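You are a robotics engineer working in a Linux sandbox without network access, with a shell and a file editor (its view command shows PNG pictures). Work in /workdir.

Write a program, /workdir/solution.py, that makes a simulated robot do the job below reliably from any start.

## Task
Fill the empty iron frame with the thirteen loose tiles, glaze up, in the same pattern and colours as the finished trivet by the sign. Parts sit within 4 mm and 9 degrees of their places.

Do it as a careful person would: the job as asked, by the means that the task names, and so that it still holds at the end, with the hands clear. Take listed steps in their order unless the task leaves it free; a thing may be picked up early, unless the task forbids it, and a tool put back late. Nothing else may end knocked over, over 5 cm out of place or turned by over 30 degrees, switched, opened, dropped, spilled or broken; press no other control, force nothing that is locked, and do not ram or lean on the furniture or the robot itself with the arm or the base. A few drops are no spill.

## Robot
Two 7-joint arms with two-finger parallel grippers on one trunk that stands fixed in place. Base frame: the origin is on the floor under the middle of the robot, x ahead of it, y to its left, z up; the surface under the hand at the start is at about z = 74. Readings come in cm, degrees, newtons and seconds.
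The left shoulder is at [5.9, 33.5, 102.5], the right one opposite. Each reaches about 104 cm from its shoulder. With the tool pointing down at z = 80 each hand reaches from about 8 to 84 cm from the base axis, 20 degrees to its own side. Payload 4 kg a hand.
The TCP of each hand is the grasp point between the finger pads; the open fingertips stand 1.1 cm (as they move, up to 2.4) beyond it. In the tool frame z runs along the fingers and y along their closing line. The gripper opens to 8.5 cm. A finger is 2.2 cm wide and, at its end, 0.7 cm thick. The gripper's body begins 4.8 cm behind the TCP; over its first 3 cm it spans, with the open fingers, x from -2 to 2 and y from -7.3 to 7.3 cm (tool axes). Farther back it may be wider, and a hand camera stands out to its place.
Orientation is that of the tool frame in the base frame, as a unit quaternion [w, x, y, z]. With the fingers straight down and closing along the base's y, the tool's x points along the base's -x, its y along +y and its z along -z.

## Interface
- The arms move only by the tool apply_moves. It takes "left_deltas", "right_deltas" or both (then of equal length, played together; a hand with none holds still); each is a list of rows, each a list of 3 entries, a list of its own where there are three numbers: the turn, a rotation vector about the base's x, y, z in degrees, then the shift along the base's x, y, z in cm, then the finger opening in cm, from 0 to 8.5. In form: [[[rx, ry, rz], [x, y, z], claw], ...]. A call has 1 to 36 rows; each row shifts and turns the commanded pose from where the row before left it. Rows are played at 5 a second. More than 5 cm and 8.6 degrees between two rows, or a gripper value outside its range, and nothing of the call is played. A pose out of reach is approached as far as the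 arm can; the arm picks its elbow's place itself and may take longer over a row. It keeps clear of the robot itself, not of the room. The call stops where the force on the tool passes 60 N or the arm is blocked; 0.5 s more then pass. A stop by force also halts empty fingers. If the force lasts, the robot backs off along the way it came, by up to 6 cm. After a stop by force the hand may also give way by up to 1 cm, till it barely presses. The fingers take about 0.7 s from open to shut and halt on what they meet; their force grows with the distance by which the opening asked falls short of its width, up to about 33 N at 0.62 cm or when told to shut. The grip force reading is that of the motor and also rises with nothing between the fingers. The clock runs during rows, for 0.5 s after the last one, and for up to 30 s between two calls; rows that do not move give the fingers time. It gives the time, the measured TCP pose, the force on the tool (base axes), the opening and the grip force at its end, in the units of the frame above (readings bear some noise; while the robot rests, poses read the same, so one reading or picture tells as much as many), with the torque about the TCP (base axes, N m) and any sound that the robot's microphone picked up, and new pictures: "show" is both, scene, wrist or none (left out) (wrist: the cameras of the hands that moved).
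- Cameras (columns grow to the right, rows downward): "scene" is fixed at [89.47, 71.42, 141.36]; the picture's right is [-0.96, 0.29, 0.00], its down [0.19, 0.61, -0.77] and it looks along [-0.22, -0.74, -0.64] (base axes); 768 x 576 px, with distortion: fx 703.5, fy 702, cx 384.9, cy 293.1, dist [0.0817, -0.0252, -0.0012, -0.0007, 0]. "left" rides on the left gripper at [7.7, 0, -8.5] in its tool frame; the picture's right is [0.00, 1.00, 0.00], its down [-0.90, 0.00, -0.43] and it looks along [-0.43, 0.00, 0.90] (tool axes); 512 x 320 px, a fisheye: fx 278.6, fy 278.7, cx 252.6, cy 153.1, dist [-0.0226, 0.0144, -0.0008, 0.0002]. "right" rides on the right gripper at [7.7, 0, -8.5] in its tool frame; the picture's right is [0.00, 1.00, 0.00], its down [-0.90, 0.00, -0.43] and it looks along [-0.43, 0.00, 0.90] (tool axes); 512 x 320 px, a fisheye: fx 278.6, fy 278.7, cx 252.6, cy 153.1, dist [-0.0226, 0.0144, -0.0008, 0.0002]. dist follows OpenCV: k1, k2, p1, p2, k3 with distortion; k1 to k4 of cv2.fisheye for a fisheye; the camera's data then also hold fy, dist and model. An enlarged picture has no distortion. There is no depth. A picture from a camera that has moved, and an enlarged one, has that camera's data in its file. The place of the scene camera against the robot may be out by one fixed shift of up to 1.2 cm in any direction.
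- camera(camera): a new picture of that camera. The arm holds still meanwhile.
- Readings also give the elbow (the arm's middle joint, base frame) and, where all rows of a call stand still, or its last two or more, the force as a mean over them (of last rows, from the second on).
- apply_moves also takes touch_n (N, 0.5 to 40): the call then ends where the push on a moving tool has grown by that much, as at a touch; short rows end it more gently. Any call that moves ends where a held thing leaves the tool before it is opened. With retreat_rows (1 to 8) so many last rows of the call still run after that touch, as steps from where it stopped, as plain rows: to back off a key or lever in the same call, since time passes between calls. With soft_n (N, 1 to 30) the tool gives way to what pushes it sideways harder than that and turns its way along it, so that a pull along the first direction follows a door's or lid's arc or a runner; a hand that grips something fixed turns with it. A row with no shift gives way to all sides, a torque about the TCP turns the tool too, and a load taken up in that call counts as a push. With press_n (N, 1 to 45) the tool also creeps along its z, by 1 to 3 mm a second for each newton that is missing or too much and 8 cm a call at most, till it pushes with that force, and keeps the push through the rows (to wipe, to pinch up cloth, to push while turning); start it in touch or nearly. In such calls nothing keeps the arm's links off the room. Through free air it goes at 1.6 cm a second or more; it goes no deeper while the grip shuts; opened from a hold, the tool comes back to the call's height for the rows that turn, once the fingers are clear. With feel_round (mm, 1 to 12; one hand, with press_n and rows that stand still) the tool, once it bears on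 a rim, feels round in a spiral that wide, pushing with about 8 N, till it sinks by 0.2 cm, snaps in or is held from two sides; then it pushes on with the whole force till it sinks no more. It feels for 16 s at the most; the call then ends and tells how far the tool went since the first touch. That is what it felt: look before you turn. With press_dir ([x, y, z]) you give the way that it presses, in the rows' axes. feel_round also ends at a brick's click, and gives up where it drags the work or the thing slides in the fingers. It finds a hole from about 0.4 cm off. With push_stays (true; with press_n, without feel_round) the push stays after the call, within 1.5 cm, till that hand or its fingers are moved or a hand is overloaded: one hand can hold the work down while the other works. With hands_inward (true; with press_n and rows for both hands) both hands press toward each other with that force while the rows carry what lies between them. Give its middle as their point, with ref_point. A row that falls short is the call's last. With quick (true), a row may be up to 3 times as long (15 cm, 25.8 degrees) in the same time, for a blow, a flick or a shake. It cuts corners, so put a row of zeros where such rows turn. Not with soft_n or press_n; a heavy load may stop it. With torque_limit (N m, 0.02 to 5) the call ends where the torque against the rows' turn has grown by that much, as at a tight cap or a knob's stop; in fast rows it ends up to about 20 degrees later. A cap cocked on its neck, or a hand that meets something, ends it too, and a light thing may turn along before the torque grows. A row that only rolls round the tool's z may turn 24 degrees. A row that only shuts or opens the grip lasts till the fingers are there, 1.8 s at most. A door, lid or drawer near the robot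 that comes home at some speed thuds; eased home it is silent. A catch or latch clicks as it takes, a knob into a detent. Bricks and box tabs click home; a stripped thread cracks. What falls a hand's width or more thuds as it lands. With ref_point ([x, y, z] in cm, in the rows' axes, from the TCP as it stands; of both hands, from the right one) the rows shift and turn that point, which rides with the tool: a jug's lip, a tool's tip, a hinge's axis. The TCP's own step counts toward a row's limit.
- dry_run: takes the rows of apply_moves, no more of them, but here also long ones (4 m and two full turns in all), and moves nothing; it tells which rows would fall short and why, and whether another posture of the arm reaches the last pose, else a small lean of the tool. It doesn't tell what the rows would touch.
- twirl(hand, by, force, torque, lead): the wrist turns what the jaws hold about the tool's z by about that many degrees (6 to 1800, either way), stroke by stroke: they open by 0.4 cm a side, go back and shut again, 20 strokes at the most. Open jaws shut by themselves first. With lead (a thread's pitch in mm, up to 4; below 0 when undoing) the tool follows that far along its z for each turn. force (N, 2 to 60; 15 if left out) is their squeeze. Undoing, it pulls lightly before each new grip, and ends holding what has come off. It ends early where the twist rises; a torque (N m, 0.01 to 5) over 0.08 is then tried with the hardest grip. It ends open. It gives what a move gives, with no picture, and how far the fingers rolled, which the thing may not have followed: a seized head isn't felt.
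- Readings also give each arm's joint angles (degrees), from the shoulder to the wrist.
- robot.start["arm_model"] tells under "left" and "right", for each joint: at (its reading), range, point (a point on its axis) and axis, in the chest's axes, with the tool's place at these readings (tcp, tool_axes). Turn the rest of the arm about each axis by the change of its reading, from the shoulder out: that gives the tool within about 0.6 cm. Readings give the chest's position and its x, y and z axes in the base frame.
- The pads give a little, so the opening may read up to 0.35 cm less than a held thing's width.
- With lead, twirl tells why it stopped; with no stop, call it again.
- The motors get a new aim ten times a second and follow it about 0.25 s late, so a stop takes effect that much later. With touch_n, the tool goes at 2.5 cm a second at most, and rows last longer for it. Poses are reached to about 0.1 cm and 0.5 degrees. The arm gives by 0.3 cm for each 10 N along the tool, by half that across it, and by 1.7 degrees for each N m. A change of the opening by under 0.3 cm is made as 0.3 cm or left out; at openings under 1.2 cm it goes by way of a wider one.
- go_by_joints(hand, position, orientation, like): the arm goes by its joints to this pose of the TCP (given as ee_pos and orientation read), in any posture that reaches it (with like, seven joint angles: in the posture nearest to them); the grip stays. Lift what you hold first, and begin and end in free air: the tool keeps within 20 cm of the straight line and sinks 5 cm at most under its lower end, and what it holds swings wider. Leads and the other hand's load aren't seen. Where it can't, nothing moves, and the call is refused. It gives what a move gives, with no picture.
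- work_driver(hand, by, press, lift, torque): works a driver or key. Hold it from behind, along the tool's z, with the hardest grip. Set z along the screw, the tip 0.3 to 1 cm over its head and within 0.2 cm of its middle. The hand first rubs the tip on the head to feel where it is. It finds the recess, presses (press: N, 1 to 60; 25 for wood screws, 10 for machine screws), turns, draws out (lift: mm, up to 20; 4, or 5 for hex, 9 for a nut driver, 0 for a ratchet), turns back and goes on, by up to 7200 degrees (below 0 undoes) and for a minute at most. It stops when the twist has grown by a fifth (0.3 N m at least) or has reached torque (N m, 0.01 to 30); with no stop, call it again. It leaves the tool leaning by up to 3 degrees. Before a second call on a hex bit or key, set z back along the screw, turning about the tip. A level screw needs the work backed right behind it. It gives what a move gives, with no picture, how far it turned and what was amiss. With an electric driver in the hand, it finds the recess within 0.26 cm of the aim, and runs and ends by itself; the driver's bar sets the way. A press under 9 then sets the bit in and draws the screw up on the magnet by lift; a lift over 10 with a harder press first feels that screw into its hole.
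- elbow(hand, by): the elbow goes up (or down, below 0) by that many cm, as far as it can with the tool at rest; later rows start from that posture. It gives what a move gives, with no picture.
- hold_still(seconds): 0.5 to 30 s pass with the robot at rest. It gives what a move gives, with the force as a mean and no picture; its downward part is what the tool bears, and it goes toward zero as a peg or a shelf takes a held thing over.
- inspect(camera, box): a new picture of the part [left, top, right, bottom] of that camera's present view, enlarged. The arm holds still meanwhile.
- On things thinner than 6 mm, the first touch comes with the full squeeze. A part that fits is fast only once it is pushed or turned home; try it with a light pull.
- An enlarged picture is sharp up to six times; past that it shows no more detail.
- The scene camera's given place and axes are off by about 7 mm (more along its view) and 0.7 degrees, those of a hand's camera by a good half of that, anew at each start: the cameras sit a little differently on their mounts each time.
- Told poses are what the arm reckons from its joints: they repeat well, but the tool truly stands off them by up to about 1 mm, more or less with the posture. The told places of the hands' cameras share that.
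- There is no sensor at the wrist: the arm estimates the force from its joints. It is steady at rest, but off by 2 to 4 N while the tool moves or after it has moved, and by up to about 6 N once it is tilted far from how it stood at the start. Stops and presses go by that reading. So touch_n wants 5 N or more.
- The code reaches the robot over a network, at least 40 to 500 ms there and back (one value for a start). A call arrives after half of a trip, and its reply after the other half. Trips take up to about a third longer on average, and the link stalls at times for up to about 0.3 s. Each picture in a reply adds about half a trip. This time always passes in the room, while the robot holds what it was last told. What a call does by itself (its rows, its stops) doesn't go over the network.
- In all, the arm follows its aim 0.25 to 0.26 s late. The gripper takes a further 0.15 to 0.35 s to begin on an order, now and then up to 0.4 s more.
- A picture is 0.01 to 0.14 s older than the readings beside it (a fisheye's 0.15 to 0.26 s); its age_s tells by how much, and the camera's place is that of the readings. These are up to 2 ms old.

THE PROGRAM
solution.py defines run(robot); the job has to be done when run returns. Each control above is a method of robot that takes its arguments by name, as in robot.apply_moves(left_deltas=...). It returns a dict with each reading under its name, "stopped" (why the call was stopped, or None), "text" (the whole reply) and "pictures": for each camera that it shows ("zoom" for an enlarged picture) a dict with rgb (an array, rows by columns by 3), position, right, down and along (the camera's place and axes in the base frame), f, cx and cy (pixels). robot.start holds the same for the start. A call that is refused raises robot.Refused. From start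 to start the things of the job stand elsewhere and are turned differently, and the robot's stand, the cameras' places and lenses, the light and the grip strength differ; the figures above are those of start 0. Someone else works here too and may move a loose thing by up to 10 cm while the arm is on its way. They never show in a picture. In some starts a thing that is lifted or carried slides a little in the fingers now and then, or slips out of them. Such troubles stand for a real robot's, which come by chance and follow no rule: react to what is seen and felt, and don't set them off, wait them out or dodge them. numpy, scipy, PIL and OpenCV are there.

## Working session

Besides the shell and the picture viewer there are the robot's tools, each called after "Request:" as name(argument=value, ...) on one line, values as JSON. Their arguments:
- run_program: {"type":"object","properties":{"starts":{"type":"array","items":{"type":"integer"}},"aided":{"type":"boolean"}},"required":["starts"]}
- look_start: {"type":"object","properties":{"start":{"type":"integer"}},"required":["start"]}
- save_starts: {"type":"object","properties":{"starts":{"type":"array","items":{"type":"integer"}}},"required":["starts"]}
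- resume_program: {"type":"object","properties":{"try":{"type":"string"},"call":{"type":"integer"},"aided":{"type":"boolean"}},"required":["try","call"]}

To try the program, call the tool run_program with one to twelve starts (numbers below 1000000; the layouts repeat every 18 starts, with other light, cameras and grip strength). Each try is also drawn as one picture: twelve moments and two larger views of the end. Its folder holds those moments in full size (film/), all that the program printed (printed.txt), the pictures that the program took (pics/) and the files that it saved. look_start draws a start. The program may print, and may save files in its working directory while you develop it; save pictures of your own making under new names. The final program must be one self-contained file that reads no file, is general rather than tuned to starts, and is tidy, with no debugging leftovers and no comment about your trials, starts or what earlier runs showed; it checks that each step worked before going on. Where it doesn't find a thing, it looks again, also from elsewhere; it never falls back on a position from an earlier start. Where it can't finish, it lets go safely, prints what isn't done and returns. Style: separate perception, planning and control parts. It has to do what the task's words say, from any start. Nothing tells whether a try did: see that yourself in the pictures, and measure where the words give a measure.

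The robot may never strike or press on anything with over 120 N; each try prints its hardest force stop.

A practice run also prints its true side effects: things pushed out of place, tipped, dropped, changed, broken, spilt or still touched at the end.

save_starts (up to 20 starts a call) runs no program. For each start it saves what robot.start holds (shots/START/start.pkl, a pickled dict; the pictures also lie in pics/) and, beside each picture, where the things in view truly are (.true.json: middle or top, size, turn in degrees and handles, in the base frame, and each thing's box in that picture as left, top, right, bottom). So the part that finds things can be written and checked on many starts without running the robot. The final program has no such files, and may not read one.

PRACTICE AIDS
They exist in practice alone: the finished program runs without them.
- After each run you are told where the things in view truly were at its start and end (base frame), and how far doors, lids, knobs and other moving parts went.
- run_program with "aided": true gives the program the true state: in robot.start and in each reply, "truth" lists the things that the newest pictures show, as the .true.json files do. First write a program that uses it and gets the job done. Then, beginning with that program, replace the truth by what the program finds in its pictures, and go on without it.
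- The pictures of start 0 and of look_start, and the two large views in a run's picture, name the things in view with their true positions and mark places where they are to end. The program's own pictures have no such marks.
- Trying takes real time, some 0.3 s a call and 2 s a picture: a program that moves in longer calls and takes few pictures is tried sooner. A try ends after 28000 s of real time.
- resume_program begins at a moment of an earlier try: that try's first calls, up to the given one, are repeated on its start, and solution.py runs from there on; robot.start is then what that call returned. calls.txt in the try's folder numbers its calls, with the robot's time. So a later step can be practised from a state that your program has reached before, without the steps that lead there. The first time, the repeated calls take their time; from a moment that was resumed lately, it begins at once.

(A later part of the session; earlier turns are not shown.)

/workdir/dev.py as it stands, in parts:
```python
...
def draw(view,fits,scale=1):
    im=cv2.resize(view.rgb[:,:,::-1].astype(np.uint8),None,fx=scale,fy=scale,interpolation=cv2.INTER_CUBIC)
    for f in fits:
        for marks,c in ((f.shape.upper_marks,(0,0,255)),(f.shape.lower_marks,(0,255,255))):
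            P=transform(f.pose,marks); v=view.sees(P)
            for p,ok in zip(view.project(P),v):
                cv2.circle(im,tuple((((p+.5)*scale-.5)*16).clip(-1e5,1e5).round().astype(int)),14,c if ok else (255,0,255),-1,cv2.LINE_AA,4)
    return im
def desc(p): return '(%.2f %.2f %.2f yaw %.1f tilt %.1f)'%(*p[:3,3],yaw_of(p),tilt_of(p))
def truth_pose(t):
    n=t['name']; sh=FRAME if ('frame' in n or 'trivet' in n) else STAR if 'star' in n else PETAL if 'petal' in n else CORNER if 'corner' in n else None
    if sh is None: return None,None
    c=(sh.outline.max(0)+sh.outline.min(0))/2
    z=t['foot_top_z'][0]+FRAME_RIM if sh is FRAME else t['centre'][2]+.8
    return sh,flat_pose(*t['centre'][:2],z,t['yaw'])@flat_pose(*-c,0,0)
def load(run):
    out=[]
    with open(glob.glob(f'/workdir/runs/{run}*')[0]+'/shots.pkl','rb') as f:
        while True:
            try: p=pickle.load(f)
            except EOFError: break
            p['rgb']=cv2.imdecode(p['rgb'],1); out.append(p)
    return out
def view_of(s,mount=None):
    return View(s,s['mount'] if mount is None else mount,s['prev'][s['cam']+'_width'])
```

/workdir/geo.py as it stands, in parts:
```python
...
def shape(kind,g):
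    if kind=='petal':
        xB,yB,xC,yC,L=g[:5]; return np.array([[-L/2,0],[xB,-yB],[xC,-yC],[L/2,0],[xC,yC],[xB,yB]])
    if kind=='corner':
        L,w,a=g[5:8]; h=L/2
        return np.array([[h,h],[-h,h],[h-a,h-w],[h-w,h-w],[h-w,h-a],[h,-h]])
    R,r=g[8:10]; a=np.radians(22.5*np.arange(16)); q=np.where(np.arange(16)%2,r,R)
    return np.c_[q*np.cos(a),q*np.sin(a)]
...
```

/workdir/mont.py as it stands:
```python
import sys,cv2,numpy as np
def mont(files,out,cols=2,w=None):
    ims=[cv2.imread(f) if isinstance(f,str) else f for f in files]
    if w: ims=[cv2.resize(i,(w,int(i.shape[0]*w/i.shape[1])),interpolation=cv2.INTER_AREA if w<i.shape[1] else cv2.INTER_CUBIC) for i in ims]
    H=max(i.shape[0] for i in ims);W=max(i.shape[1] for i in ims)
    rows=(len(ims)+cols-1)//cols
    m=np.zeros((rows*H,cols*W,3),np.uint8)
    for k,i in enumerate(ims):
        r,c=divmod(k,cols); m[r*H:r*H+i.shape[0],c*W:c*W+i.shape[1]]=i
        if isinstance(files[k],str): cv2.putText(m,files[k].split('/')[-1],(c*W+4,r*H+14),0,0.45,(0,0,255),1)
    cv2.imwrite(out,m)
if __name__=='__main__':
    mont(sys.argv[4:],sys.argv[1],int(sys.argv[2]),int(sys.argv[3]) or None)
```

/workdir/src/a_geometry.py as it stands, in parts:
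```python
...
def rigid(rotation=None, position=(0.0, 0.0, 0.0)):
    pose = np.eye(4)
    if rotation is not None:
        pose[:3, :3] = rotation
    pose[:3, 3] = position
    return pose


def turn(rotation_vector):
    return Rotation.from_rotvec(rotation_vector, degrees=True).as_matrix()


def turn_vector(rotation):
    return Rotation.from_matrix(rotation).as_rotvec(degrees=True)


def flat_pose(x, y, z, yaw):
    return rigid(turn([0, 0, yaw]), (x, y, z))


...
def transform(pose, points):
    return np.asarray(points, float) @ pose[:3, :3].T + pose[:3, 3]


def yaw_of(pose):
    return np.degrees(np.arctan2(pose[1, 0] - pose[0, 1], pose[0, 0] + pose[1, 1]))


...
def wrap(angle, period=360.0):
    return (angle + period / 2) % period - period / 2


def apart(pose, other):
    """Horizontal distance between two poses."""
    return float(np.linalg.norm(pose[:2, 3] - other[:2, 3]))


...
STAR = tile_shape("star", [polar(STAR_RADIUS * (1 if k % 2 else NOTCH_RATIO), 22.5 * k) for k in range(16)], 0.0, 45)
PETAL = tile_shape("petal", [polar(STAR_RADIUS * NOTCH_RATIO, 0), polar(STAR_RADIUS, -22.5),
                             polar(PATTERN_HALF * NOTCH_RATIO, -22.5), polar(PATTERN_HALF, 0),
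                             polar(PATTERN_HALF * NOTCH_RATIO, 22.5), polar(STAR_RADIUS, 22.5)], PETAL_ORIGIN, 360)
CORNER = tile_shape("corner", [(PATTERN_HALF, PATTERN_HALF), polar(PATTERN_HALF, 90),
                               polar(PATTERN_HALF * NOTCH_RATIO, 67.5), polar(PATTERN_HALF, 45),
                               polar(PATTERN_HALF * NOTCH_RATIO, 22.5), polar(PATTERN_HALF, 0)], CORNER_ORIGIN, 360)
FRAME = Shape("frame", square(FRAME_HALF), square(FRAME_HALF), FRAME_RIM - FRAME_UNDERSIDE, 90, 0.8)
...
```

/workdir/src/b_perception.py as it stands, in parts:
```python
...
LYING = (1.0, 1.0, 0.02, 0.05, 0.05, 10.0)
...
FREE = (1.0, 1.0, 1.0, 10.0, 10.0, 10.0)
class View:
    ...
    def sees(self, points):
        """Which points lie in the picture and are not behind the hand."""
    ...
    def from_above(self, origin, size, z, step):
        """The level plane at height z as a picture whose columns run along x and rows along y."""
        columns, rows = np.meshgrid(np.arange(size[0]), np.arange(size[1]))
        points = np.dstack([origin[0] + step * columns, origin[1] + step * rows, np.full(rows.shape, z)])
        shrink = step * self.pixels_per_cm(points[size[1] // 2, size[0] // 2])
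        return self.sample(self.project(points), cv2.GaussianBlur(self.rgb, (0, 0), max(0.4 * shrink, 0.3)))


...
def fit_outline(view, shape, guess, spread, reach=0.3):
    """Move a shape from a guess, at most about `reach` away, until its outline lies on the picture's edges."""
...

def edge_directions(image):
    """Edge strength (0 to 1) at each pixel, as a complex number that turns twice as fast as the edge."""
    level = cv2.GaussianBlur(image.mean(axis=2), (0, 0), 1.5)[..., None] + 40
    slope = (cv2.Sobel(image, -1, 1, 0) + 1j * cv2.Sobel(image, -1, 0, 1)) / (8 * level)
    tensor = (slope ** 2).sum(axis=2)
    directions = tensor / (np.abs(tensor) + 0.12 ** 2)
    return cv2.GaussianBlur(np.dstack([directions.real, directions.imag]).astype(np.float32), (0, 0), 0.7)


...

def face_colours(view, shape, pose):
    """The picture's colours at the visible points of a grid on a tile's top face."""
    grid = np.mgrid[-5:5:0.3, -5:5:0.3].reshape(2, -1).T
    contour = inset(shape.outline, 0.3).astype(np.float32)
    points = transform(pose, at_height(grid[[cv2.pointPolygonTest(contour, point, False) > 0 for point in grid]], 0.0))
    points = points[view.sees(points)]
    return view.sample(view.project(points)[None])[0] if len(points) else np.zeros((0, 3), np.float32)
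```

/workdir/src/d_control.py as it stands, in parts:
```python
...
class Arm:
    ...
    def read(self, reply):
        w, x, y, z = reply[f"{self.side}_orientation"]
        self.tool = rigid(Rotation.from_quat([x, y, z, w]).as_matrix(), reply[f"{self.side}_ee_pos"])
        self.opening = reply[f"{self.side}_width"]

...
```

```bash
cd /workdir && cat e4.py; ls runs; ls runs/006_start1; cat shots/0/pics/000_scene.true.json | head -c 3000; ls shots/0 shots/0/pics
```

```text
def eye_pose(eye,heading,lean):
    R=tool_rotation(heading,lean); return rigid(R,np.array(eye)-R@CAMERA_IN_TOOL[:3,3])
def run(robot):
    arms={s:Arm(robot,s) for s in('left','right')}; T=robot.start['truth']
    for s,x,y in (('left',52,20),('right',52,-17),('right',76,-17),('left',76,20)):
        a=arms[s]; a.travel(eye_pose((x,y,111),0,25)); a.look([x+9,y,75.6],29)
    arms['right'].travel(rigid(tool_rotation(0,0),(45,-35,100)))
    F=[t for t in T if t['name'].startswith('empty')][0]['centre']; a=arms['left']
    a.travel(eye_pose((F[0]-3,F[1]+1,97),-25,20)); a.look(np.array(F)+[0,0,1],11)
    P=[t for t in T if 'petal' in t['name']]; t=min(P,key=lambda t:np.hypot(t['centre'][0]-55,t['centre'][1]-25)); c=np.array(t['centre'])+[0,0,.8]
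    for h,lean,off in ((80,0,(0,0,6)),(-10,25,(-2,5,11)),(-10,0,(0,-3,4.5)),(-100,0,(0,0,6))):
        a.travel(rigid(tool_rotation(h,lean),c+turn([0,0,h])@off)); a.look(c,4.5)
002_start0
003_start0
004_start0
005_start0
006_start1
006_start11
006_start12
006_start16
006_start2
006_start4
006_start6
006_start8
calls.txt
film
film.png
pics
printed.txt
shots.pkl
solution.py
{"time_s": 0.0, "things": [{"name": "empty iron frame", "centre": [68.0, 5.0, 75.1], "size": [15.1, 15.1, 2.3], "yaw": -90.0, "tilt": 0, "foot_top_z": [74.0, 76.3], "box": [313, 299, 451, 399]}, {"name": "star tile", "centre": [79.1, -8.4, 74.8], "size": [5.0, 5.0, 1.6], "yaw": 47.0, "tilt": 0, "foot_top_z": [74.0, 75.6], "box": [263, 288, 300, 319]}, {"name": "green petal tile", "centre": [58.4, 21.1, 74.8], "size": [4.7, 4.0, 1.6], "yaw": 13.0, "tilt": 0, "foot_top_z": [74.0, 75.6], "box": [476, 407, 510, 438]}, {"name": "green petal tile", "centre": [70.1, -18.9, 74.8], "size": [4.7, 4.0, 1.6], "yaw": 39.0, "tilt": 0, "foot_top_z": [74.0, 75.6], "box": [314, 242, 338, 264]}, {"name": "green petal tile", "centre": [81.1, 24.0, 74.8], "size": [4.7, 4.0, 1.6], "yaw": -173.0, "tilt": 0, "foot_top_z": [74.0, 75.6], "box": [294, 467, 335, 501]}, {"name": "green petal tile", "centre": [50.4, -6.9, 74.8], "size": [4.7, 4.0, 1.6], "yaw": 116.0, "tilt": 0, "foot_top_z": [74.0, 75.6], "box": [453, 266, 478, 288]}, {"name": "blue petal tile", "centre": [67.4, -10.0, 74.8], "size": [4.7, 4.0, 1.6], "yaw": 97.0, "tilt": 0, "foot_top_z": [74.0, 75.6], "box": [345, 271, 370, 296]}, {"name": "blue petal tile", "centre": [69.4, 31.8, 74.8], "size": [4.7, 4.0, 1.6], "yaw": -33.0, "tilt": 0, "foot_top_z": [74.0, 75.6], "box": [416, 499, 459, 537]}, {"name": "blue petal tile", "centre": [59.1, -18.1, 74.8], "size": [4.7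, 4.0, 1.6], "yaw": 103.0, "tilt": 0, "foot_top_z": [74.0, 75.6], "box": [381, 235, 404, 257]}, {"name": "blue petal tile", "centre": [66.9, 19.5, 74.8], "size": [4.7, 4.0, 1.6], "yaw": 57.0, "tilt": 0, "foot_top_z": [74.0, 75.6], "box": [405, 410, 437, 445]}, {"name": "corner tile", "centre": [58.9, 34.1, 74.8], "size": [6.8, 6.8, 1.6], "yaw": 71.0, "tilt": 0, "foot_top_z": [74.0, 75.6], "box": [507, 485, 574, 547]}, {"name": "corner tile", "centre": [65.3, -30.9, 74.8], "size": [6.8, 6.8, 1.6], "yaw": -148.0, "tilt": 0, "foot_top_z": [74.0, 75.6], "box": [309, 193, 365, 215]}, {"name": "corner tile", "centre": [84.7, 14.8, 74.8], "size": [6.8, 6.8, 1.6], "yaw": 20.0, "tilt": 0, "foot_top_z": [74.0, 75.6], "box": [230, 421, 309, 465]}, {"name": "corner tile", "centre": [79.9, -26.5, 74.8], "size": [6.8, 6.8, 1.6], "yaw": 101.0, "tilt": 0, "foot_top_z": [74.0, 75.6], "box": [243, 218, 284, 256]}]}shots/0:
pics
start.pkl

shots/0/pics:
000_left.json
000_left.png
000_left.true.json
000_right.json
000_right.png
000_right.true.json
000_scene.json
000_scene.png
000_scene.true.json
```

View /workdir/start0/pics/000_scene.png

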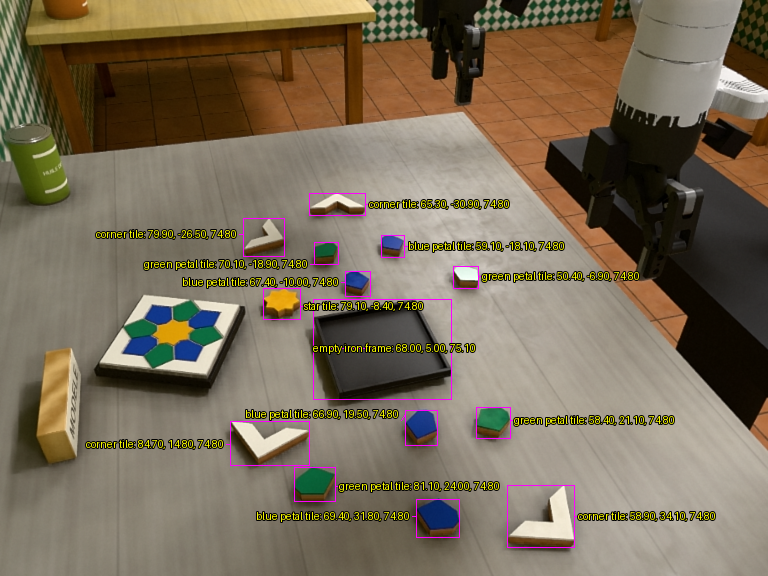

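```bash
cd /workdir && cat > t2.py <<'E'
from dev import *
S=load('006_start1')
print([ (s['rgb'].shape, round(s['f'])) for s in S])
mont([s['rgb'][:,:,::-1].copy() for s in S[:4]],'tmp/a.png',2,800)
mont([s['rgb'][:,:,::-1].copy() for s in S[4:]],'tmp/b.png',3,520)
E
python3 t2.py
```

```text
[((512, 512, 3), 306), ((512, 512, 3), 306), ((512, 512, 3), 306), ((512, 512, 3), 306), ((512, 512, 3), 471), ((512, 512, 3), 931), ((512, 512, 3), 1239), ((512, 512, 3), 850), ((512, 512, 3), 924)]
```

View /workdir/tmp/a.png

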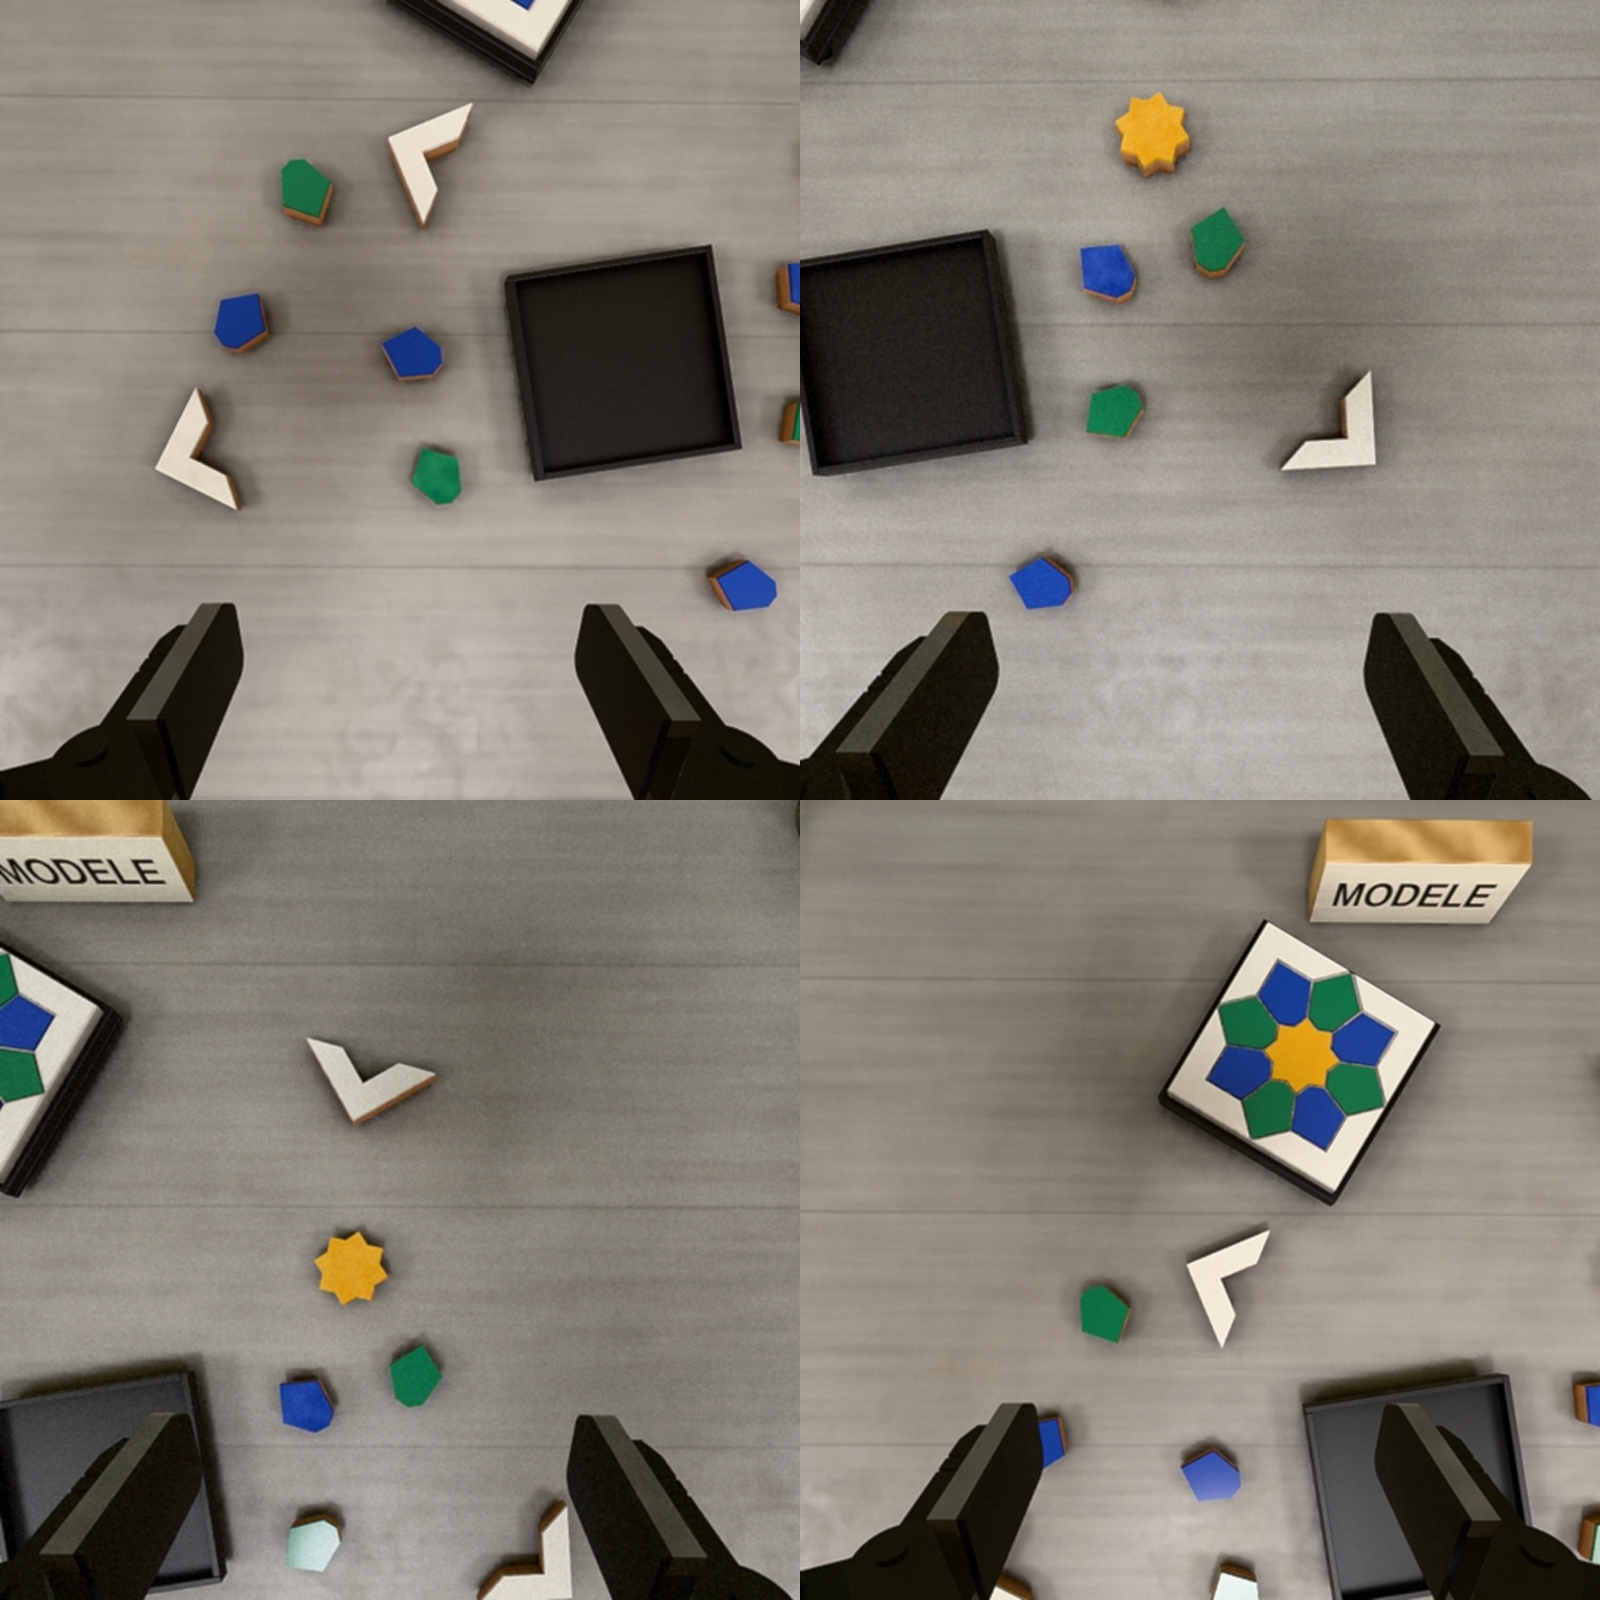

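View /workdir/tmp/b.png

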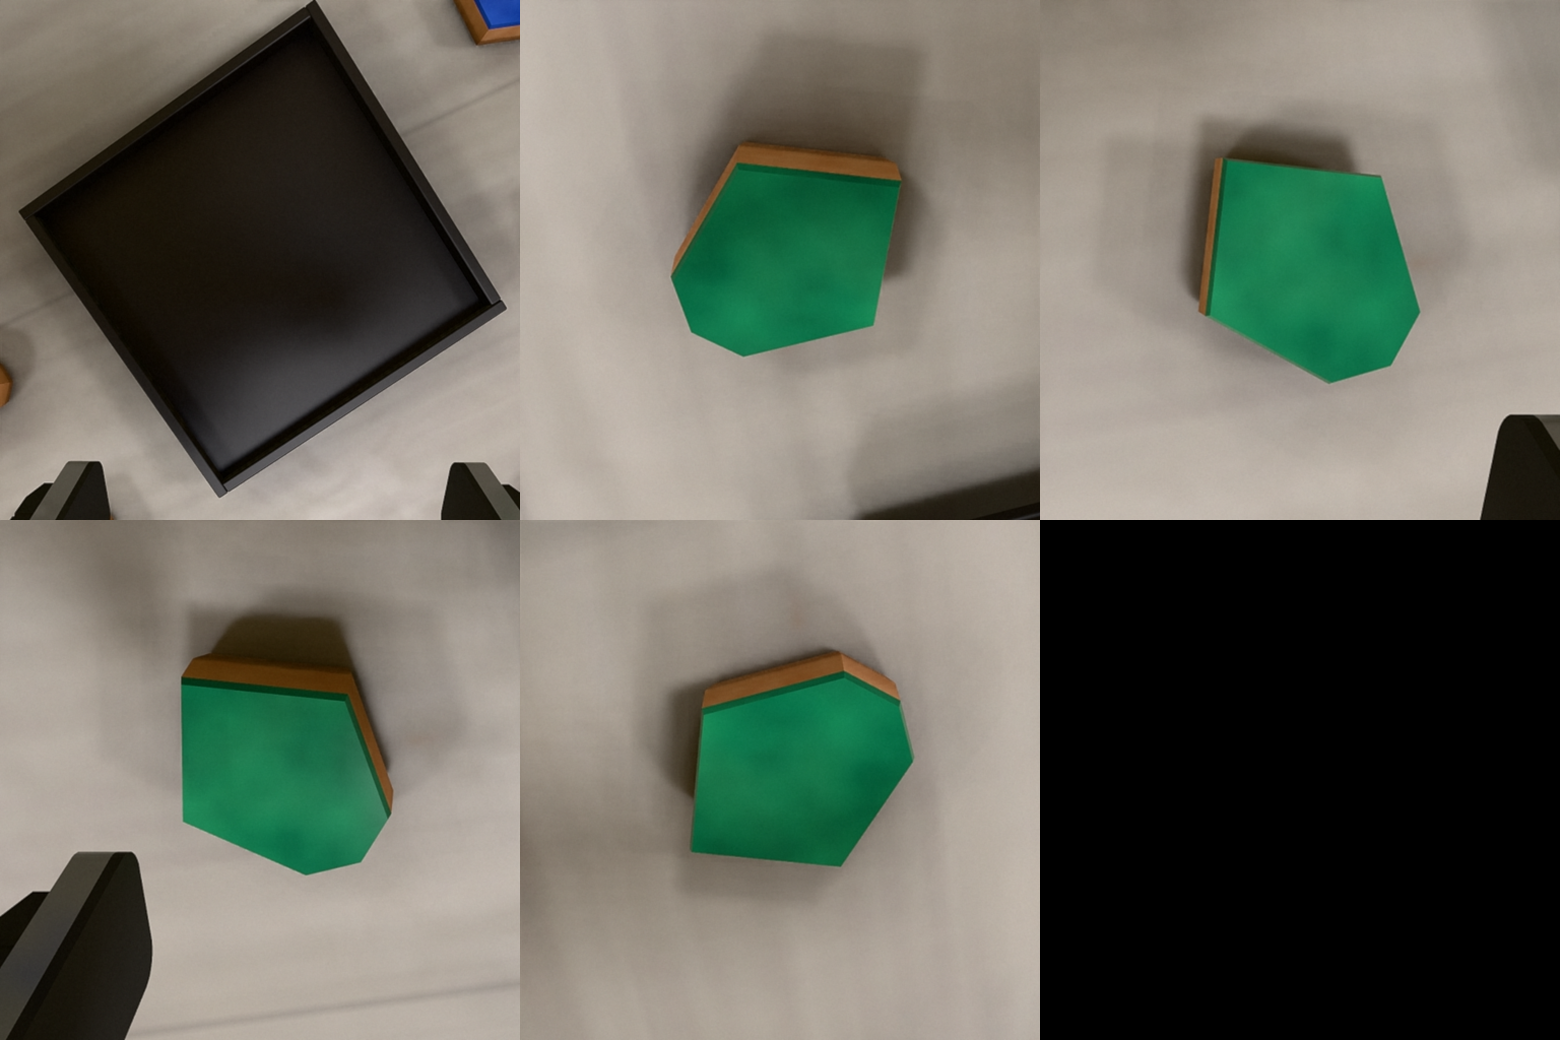

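```bash
cd /workdir && python3 - <<'E'
s=open('src/b_perception.py').read()
i=s.index('def edge_directions'); j=s.index('def face_colours')
new='''def tint(rgb, colour):
    """How much each pixel looks like a colour, on a scale that doesn't depend on the exposure."""
    red, green, blue = np.moveaxis(np.log(np.asarray(rgb, np.float32) + 12), -1, 0)
    if colour == "blue":
        return blue - np.maximum(red, green)
    if colour == "green":
        return green - np.maximum(red, blue)
    if colour == "yellow":
        return np.minimum(red, green) - blue
    if colour == "white":
        return np.minimum(red, np.minimum(green, blue))
    return -0.25 * np.maximum(red, np.maximum(green, blue))


def match_outline(view, shape, colour, centre, radius, step):
    """Scores and level poses, within about `radius` of `centre`, where the shape encloses that colour; best first."""
    margin, count = int(shape.radius / step) + 2, 2 * int(radius / step) + 1
    origin = np.asarray(centre[:2]) - step * (count // 2 + margin)
    image = cv2.GaussianBlur(tint(view.from_above(origin, count + 2 * margin, centre[2], step), colour), (0, 0), 0.7)
    slopes = np.array([cv2.Sobel(image, -1, 1, 0), cv2.Sobel(image, -1, 0, 1)]) / 8
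    slopes /= np.sqrt((slopes ** 2).sum(axis=0) + 0.06 ** 2)
    best, best_yaw = np.full((count, count), -1.0, np.float32), np.zeros((count, count))
    for yaw in np.linspace(0, shape.period, int(np.radians(shape.period) * shape.radius / step / 1.3), endpoint=False):
        rotation = turn([0, 0, yaw])[:2, :2]
        cells = np.rint(shape.upper_marks[:, :2] @ rotation.T / step).astype(int) + margin
        inward = (shape.mark_directions[:, 1::-1] * [-1, 1] @ rotation.T / len(cells)).astype(np.float32)
        score = np.zeros((count, count), np.float32)
        for (column, row), (along_x, along_y) in zip(cells, inward):
            part = slopes[:, row:row + count, column:column + count]
            score += along_x * part[0] + along_y * part[1]
        better = score > best
        best[better], best_yaw[better] = score[better], yaw
    rows, columns = np.nonzero((best == maximum_filter(best, int(2.0 / step) | 1)) & (best > 0.25))
    return [(best[row, column], flat_pose(*(origin + step * (np.array([column, row]) + margin)), centre[2], best_yaw[row, column]))
            for _, row, column in sorted(zip(-best[rows, columns], rows, columns))]


'''
s=s[:i]+new+s[j:]
s=s.replace('''        columns, rows = np.meshgrid(np.arange(size[0]), np.arange(size[1]))
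''','''        columns, rows = np.meshgrid(np.arange(size), np.arange(size))
''').replace("points[size[1] // 2, size[0] // 2]","points[size // 2, size // 2]")
open('src/b_perception.py','w').write(s)
E
cat > t2.py <<'E'
from dev import *
import sys
KINDS=[(CORNER,'white'),(STAR,'yellow'),(PETAL,'blue'),(PETAL,'green'),(FRAME,'iron')]
res={c:[] for _,c in KINDS}
for st in (1,2,4,6,8,11,12,16):
    S=load(f'006_start{st}')
    T=json.load(open(f'shots/{st}/pics/000_scene.true.json'))['things']
    TP=[(t['name'],)+truth_pose(t) for t in T]
    for k,s in enumerate(S[:4]):
        v=view_of(s); t0=time.time()
        c=v.pose[:3,3]+v.pose[:3,2]*(75.6-v.pose[2,3])/v.pose[2,2]
        for sh,col in KINDS:
            c[2]=76.3 if sh is FRAME else 75.6
            for sc,p in match_outline(v,sh,col,c,30,0.3 if sh is FRAME else 0.2):
                seen=v.sees(transform(p,sh.upper_marks)).mean()
                m=[(n,q) for n,s2,q in TP if s2 is sh and (sh is not PETAL or col in n) and apart(p,q)<1.5]
                fc=face_colours(v,sh,p) if sh is not FRAME else np.zeros((0,3))
                ti=np.percentile(tint(fc,col),15) if len(fc) else np.nan
                res[col].append((st,k,sc,seen,bool(m),apart(p,m[0][1]) if m else 0,wrap(yaw_of(p)-yaw_of(m[0][1]),sh.period) if m else 0,ti,*p[:2,3],*(np.median(fc,axis=0) if len(fc) else (0,0,0))))
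    print(st,time.time()-t0)
pickle.dump(res,open('tmp/res.pkl','wb'))
for c,R in res.items():
    R=np.array(R,float); ok=R[:,3]>0.95
    tr=R[ok&(R[:,4]>0)]; fa=R[ok&(R[:,4]==0)]
    print(c,'true',len(tr),'score pct',np.percentile(tr[:,2],[0,5,50]),'tint',np.percentile(tr[:,7],[0,5,50]),'err',tr[:,5].max(),'yaw',np.sort(np.abs(tr[:,6]))[-4:])
    fa=fa[~((fa[:,8]>78)&(fa[:,9]>-14)&(fa[:,9]<22))]
    print(fa[np.argsort(-fa[:,2])][:5])
E
python3 t2.py
```

```text
1 3.1229000091552734
2 3.7250163555145264
4 3.4385199546813965
6 2.968533992767334
8 3.1564342975616455
11 3.1640684604644775
12 3.3703267574310303
16 3.2824716567993164
white true 47 score pct [0.33 0.4  0.96] tint [4.56 4.79 5.21] err 1.495179566062283 yaw [102.54 107.05 110.83 111.32]
[[  1.     1.     0.96   1.     0.     0.     0.     5.33  57.74 -27.65 225.11 218.39 202.45]
 [  1.     2.     0.96   1.     0.     0.     0.     5.22  93.46 -14.34 203.18 198.53 184.3 ]
 [  8.     3.     0.57   1.     0.     0.     0.     4.2   61.99  10.27  68.67  65.21  60.72]
 [  4.     3.     0.54   1.     0.     0.     0.     4.32  60.43  10.9   75.64  73.68  69.21]
 [  2.     3.     0.54   1.     0.     0.     0.     4.88  66.58  29.64 140.02 142.02 135.09]]
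yellow true 18 score pct [0.39 0.52 0.94] tint [0.55 0.57 1.67] err 1.3929300256847847 yaw [2.62 2.62 4.   5.12]
[[ 4.    1.    0.36  1.    0.    0.    0.    0.42 69.31 -1.11 31.23 26.41 12.08]
 [ 8.    0.    0.35  1.    0.    0.    0.    0.26 72.22 10.56 23.53 17.54  5.66]
 [ 8.    1.    0.35  1.    0.    0.    0.    0.38 60.68  9.19 24.65 16.95  6.6 ]
 [ 8.    0.    0.35  1.    0.    0.    0.    0.39 69.82 -0.44 24.26 17.8   6.1 ]
 [12.    0.    0.35  1.    0.    0.    0.    0.11 61.91 20.93 95.5  89.19 76.37]]
blue true 51 score pct [0.92 0.95 0.97] tint [0.37 0.48 0.77] err 1.0691676516105828 yaw [ 3.73  3.88  3.88 24.39]
[[  1.     0.     0.98   1.     0.     0.     0.     0.74  46.76  -5.45  35.37  71.82 166.72]
 [  1.     0.     0.97   1.     0.     0.     0.     0.78  63.96  19.35  18.33  52.   129.58]
 [  1.     1.     0.97   1.     0.     0.     0.     0.74  69.94 -10.05  34.03  70.31 166.54]
 [  1.     1.     0.97   1.     0.     0.     0.     0.77  46.74  -5.25  29.71  71.42 172.36]
 [  1.     3.     0.95   1.     0.     0.     0.     0.45  64.03  19.36  81.92 102.09 182.49]]
green true 47 score pct [0.26 0.55 0.91] tint [-0.13  0.11  0.43] err 1.1886445653101265 yaw [  3.61   3.86   4.59 127.98]
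[[  1.     0.     0.94   1.     0.     0.     0.     0.43  76.16  27.35  25.41 108.    65.91]
 [  1.     3.     0.92   1.     0.     0.     0.     0.42  76.23  27.56  14.27 110.86  67.85]
 [  1.     0.     0.91   1.     0.     0.     0.     0.4   54.96  17.55  21.19 121.33  76.12]
 [  1.     1.     0.91   1.     0.     0.     0.     0.4   72.14 -18.05  24.   110.01  68.05]
 [  1.     1.     0.89   1.     0.     0.     0.     0.39  59.54 -10.45  17.4  120.47  76.32]]
iron true 12 score pct [0.37 0.6  0.84] tint [nan nan nan] err 1.364117192450556 yaw [0.91 1.91 4.63 4.63]
[[ 4.    0.    0.44  1.    0.    0.    0.     nan 69.84  5.51  0.    0.    0.  ]
 [16.    0.    0.4   1.    0.    0.    0.     nan 67.54  5.91  0.    0.    0.  ]
 [ 6.    0.    0.39  1.    0.    0.    0.     nan 64.48  8.88  0.    0.    0.  ]
 [ 1.    1.    0.39  1.    0.    0.    0.     nan 64.04  1.75  0.    0.    0.  ]
 [11.    1.    0.39  1.    0.    0.    0.     nan 64.04  1.75  0.    0.    0.  ]]
```

```bash
cd /workdir && sed -i "s#with open(glob.glob(f'/workdir/runs/{run}\*')\[0\]+'/shots.pkl','rb')#with open(f'/workdir/runs/{run}/shots.pkl','rb')#" dev.py && grep -n "with open" dev.py && sed -i "s/tr=R\[ok&(R\[:,4\]>0)\]; fa=R\[ok&(R\[:,4\]==0)\]/tr=R[ok\&(R[:,4]>0)\&(R[:,2]>0.6)]; fa=R[ok\&(R[:,4]==0)]/" t2.py && python3 t2.py | tail -30
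```

```text
22:    with open(f'/workdir/runs/{run}/shots.pkl','rb') as f:
white true 44 score pct [0.94 0.95 0.96] tint [5.01 5.05 5.26] err 1.0048317632507069 yaw [1.71 1.9  2.51 2.56]
[[  8.     3.     0.57   1.     0.     0.     0.     4.2   61.99  10.27  68.67  65.21  60.72]
 [  4.     3.     0.54   1.     0.     0.     0.     4.32  60.43  10.9   75.64  73.68  69.21]
 [  2.     3.     0.54   1.     0.     0.     0.     4.88  66.58  29.64 140.02 142.02 135.09]
 [  6.     3.     0.54   1.     0.     0.     0.     4.54  59.31  11.14  93.2   90.55  87.43]
 [ 12.     3.     0.52   1.     0.     0.     0.     4.49  59.87   9.69  83.37  84.65  85.71]]
yellow true 18 score pct [0.75 0.88 0.94] tint [1.17 1.25 1.77] err 0.8801227286774975 yaw [2.62 2.62 4.   5.12]
[[ 4.    1.    0.36  1.    0.    0.    0.    0.42 69.31 -1.11 31.23 26.41 12.08]
 [ 8.    0.    0.35  1.    0.    0.    0.    0.26 72.22 10.56 23.53 17.54  5.66]
 [ 8.    1.    0.35  1.    0.    0.    0.    0.38 60.68  9.19 24.65 16.95  6.6 ]
 [ 8.    0.    0.35  1.    0.    0.    0.    0.39 69.82 -0.44 24.26 17.8   6.1 ]
 [12.    0.    0.35  1.    0.    0.    0.    0.11 61.91 20.93 95.5  89.19 76.37]]
blue true 55 score pct [0.92 0.95 0.97] tint [0.37 0.48 0.77] err 1.0691676516105828 yaw [3.42 3.73 3.88 3.88]
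[[  8.     2.     0.56   1.     0.     0.     0.    -0.32  58.46 -29.54 201.97 180.31 151.09]
 [ 11.     2.     0.5    1.     0.     0.     0.    -0.1   59.46 -29.34 210.3  205.1  192.06]
 [  6.     2.     0.46   1.     0.     0.     0.    -0.16  70.56   1.39  39.68  37.06  32.95]
 [  8.     3.     0.46   1.     0.     0.     0.    -0.29  72.19  10.27  37.06  32.8   26.22]
 [  4.     3.     0.46   1.     0.     0.     0.    -0.11  59.43   7.7   67.75  65.3   60.59]]
green true 51 score pct [0.85 0.87 0.92] tint [0.16 0.37 0.43] err 0.7641745888876881 yaw [3.61 3.61 3.86 4.59]
[[  6.     1.     0.38   1.     0.     0.     0.    -0.03  75.94 -22.18 216.31 210.32 186.7 ]
 [  8.     2.     0.37   1.     0.     0.     0.    -0.13  58.46 -29.34 203.06 181.22 151.44]
 [  1.     1.     0.36   1.     0.     0.     0.    -0.07  77.39  10.29 114.74 109.78  96.75]
 [ 16.     3.     0.35   1.     0.     0.     0.     0.01  80.2   40.25 183.55 189.47 179.94]
 [  4.     0.     0.35   1.     0.     0.     0.    -0.05  62.04  41.11 206.04 198.97 174.05]]
iron true 11 score pct [0.79 0.8  0.85] tint [nan nan nan] err 1.1775844603134002 yaw [0.91 0.91 0.91 1.91]
[[ 4.    0.    0.44  1.    0.    0.    0.     nan 69.84  5.51  0.    0.    0.  ]
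 [16.    0.    0.4   1.    0.    0.    0.     nan 67.54  5.91  0.    0.    0.  ]
 [ 1.    0.    0.4   1.    0.    0.    0.     nan 63.56  7.76  0.    0.    0.  ]
 [ 6.    0.    0.39  1.    0.    0.    0.     nan 64.48  8.88  0.    0.    0.  ]
 [11.    1.    0.39  1.    0.    0.    0.     nan 64.04  1.75  0.    0.    0.  ]]
```

```bash
cd /workdir && cat >> src/b_perception.py <<'E'
def solve_mount(views, poses, z):
    """The camera's offset from its told place, from the poses of one tile at height z in several views."""
    in_camera = [np.linalg.inv(view.pose) @ pose for view, pose in zip(views, poses)]

    def errors(values):
        mount, tile = rigid(turn(values[3:6]), values[:3]), flat_pose(*values[6:8], z, values[8])
        parts = [values[:6] / 0.4]
        for view, seen in zip(views, in_camera):
            camera = view.told @ mount
            pose = camera @ seen
            parts.append((pose[:3, 3] - tile[:3, 3]) @ camera[:3, :3] / [0.02, 0.02, 0.06])
            parts.append(turn_vector(pose[:3, :3] @ tile[:3, :3].T) / [0.6, 0.6, 0.15])
        return np.concatenate(parts)

    result = least_squares(errors, [0.0] * 6 + [*poses[0][:2, 3], yaw_of(poses[0])], loss="soft_l1")
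    return rigid(turn(result.x[3:6]), result.x[:3]), float(np.abs(result.fun[6:]).max())


E
cat > t3.py <<'E'
from dev import *
ims=[]
for st in (1,2,4,6,8,11,12,16):
    S=load(f'006_start{st}')
    T=json.load(open(f'shots/{st}/pics/000_scene.true.json'))['things']
    P=[t for t in T if 'petal' in t['name']]; t=min(P,key=lambda t:np.hypot(t['centre'][0]-55,t['centre'][1]-25)); _,tp=truth_pose(t); col=t['name'].split()[0]
    V=[view_of(s) for s in S[5:]]; F=[]
    for v in V:
        hits=match_outline(v,PETAL,col,tp[:3,3],1.5,0.1)
        f=fit_outline(v,PETAL,hits[0][1],FREE); F.append(f)
    mount,worst=solve_mount(V,[f.pose for f in F],75.6)
    print(st,col,'mount',mount[:3,3],turn_vector(mount[:3,:3]),'worst %.1f'%worst,'support',[round(f.support,2) for f in F],'true',desc(tp))
    print('    ',*[desc(v.told@mount@np.linalg.inv(v.pose)@f.pose) for v,f in zip(V,F)])
    v=view_of(S[4],mount); _,fp=truth_pose([t for t in T if 'frame' in t['name']][0])
    hits=match_outline(v,FRAME,'iron',fp[:3,3],3,0.2)
    f=fit_outline(v,FRAME,hits[0][1],LYING); g=fit_outline(v,FRAME,hits[0][1],FREE)
    print('    frame %.2f'%hits[0][0],desc(f.pose),'%.2f'%f.support,'free',desc(g.pose),'%.2f'%g.support,'true',desc(fp))
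    ims.append(draw(v,[f]))
mont(ims,'tmp/a.png',4,400)
E
python3 t3.py
```

```text
1 green mount [-0.04 -0.36  0.46] [-0.08 -0.04  0.57] worst 1.0 support [np.float64(1.0), np.float64(1.0), np.float64(1.0), np.float64(1.0)] true (59.50 21.95 75.60 yaw 24.0 tilt 0.0)
     (59.43 22.13 75.57 yaw 23.5 tilt 0.1) (59.44 22.13 75.56 yaw 23.7 tilt 0.2) (59.46 22.15 75.64 yaw 23.6 tilt 0.2) (59.43 22.14 75.64 yaw 23.8 tilt 0.1)
    frame 0.81 (64.30 5.15 76.24 yaw 12.5 tilt 0.0) 1.00 free (64.31 5.14 76.21 yaw 12.5 tilt 0.3) 1.00 true (64.30 5.00 76.30 yaw -77.0 tilt 0.0)
2 green mount [-0.03  0.   -0.85] [-0.16 -0.23  0.06] worst 1.7 support [np.float64(1.0), np.float64(1.0), np.float64(1.0), np.float64(1.0)] true (52.99 16.19 75.60 yaw 6.0 tilt 0.0)
     (53.06 16.17 75.51 yaw 5.9 tilt 0.2) (53.07 16.18 75.64 yaw 5.9 tilt 0.5) (53.08 16.15 75.63 yaw 5.7 tilt 0.6) (53.09 16.20 75.58 yaw 6.0 tilt 0.4)
    frame 0.83 (67.21 3.73 76.23 yaw 86.4 tilt 0.0) 1.00 free (67.23 3.73 76.18 yaw 86.4 tilt 0.2) 1.00 true (67.10 3.70 76.30 yaw -94.0 tilt 0.0)
4 green mount [ 0.04  0.05 -0.87] [ 0.09 -0.18 -0.17] worst 1.2 support [np.float64(1.0), np.float64(1.0), np.float64(1.0), np.float64(1.0)] true (53.73 19.51 75.60 yaw 50.0 tilt 0.0)
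     (53.83 19.51 75.57 yaw 49.6 tilt 0.3) (53.83 19.50 75.53 yaw 49.5 tilt 0.8) (53.85 19.49 75.64 yaw 49.5 tilt 0.3) (53.84 19.50 75.63 yaw 49.7 tilt 0.2)
    frame 0.80 (64.11 5.27 76.25 yaw 87.7 tilt 0.0) 1.00 free (64.10 5.26 76.22 yaw 87.8 tilt 0.3) 1.00 true (64.00 5.30 76.30 yaw -92.0 tilt 0.0)
6 blue mount [-0.13 -0.28  0.69] [0.43 0.35 0.14] worst 0.9 support [np.float64(1.0), np.float64(1.0), np.float64(1.0), np.float64(1.0)] true (63.00 30.35 75.60 yaw -25.0 tilt 0.0)
     (63.07 30.44 75.59 yaw -25.0 tilt 0.1) (63.10 30.45 75.57 yaw -24.9 tilt 0.4) (63.12 30.44 75.64 yaw -24.9 tilt 0.2) (63.08 30.46 75.62 yaw -24.9 tilt 0.5)
    frame 0.81 (64.91 6.31 76.23 yaw 3.2 tilt 0.0) 1.00 free (64.92 6.30 76.20 yaw 3.2 tilt 0.2) 1.00 true (64.80 6.20 76.30 yaw -87.0 tilt 0.0)
8 green mount [-0.05 -0.05 -0.25] [-0.09 -0.02  0.3 ] worst 1.2 support [np.float64(1.0), np.float64(1.0), np.float64(1.0), np.float64(1.0)] true (54.02 19.63 75.60 yaw 41.0 tilt 0.0)
     (54.06 19.51 75.60 yaw 41.0 tilt 0.4) (54.06 19.50 75.54 yaw 41.0 tilt 0.8) (54.06 19.51 75.62 yaw 41.1 tilt 0.2) (54.06 19.49 75.62 yaw 41.3 tilt 0.2)
    frame 0.80 (65.85 4.92 76.24 yaw 87.1 tilt 0.0) 1.00 free (65.85 4.91 76.20 yaw 87.1 tilt 0.2) 1.00 true (65.80 5.00 76.30 yaw -93.0 tilt 0.0)
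11 green mount [-0.27  0.01 -0.08] [ 0.16  0.33 -0.1 ] worst 0.8 support [np.float64(1.0), np.float64(1.0), np.float64(1.0), np.float64(1.0)] true (54.90 17.45 75.60 yaw 29.0 tilt 0.0)
     (55.01 17.52 75.57 yaw 28.6 tilt 0.2) (55.01 17.55 75.61 yaw 28.6 tilt 0.3) (55.01 17.54 75.59 yaw 28.6 tilt 0.1) (55.01 17.53 75.62 yaw 28.8 tilt 0.1)
    frame 0.81 (63.32 4.02 76.21 yaw 9.1 tilt 0.0) 1.00 free (63.33 4.01 76.17 yaw 9.1 tilt 0.1) 1.00 true (63.30 3.90 76.30 yaw -81.0 tilt 0.0)
12 blue mount [-0.16 -0.33  0.1 ] [-0.12 -0.41  0.02] worst 0.7 support [np.float64(1.0), np.float64(1.0), np.float64(1.0), np.float64(1.0)] true (60.76 25.70 75.60 yaw -68.0 tilt 0.0)
     (60.92 25.59 75.61 yaw -68.1 tilt 0.2) (60.92 25.57 75.58 yaw -68.0 tilt 0.5) (60.94 25.58 75.61 yaw -68.1 tilt 0.3) (60.93 25.59 75.60 yaw -68.1 tilt 0.2)
    frame 0.82 (64.85 5.12 76.25 yaw 1.9 tilt 0.0) 1.00 free (64.84 5.12 76.21 yaw 1.9 tilt 0.2) 1.00 true (64.70 5.30 76.30 yaw -88.0 tilt 0.0)
16 green mount [-0.3   0.37  0.19] [-0.09  0.23 -0.02] worst 0.7 support [np.float64(1.0), np.float64(1.0), np.float64(1.0), np.float64(1.0)] true (58.29 18.57 75.60 yaw 16.0 tilt 0.0)
     (58.27 18.45 75.58 yaw 16.0 tilt 0.1) (58.27 18.48 75.61 yaw 16.2 tilt 0.4) (58.29 18.48 75.64 yaw 16.1 tilt 0.1) (58.25 18.48 75.59 yaw 16.2 tilt 0.4)
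    frame 0.81 (67.35 3.68 76.21 yaw 4.2 tilt 0.0) 1.00 free (67.36 3.66 76.15 yaw 4.1 tilt 0.2) 1.00 true (67.30 3.80 76.30 yaw -86.0 tilt 0.0)
```

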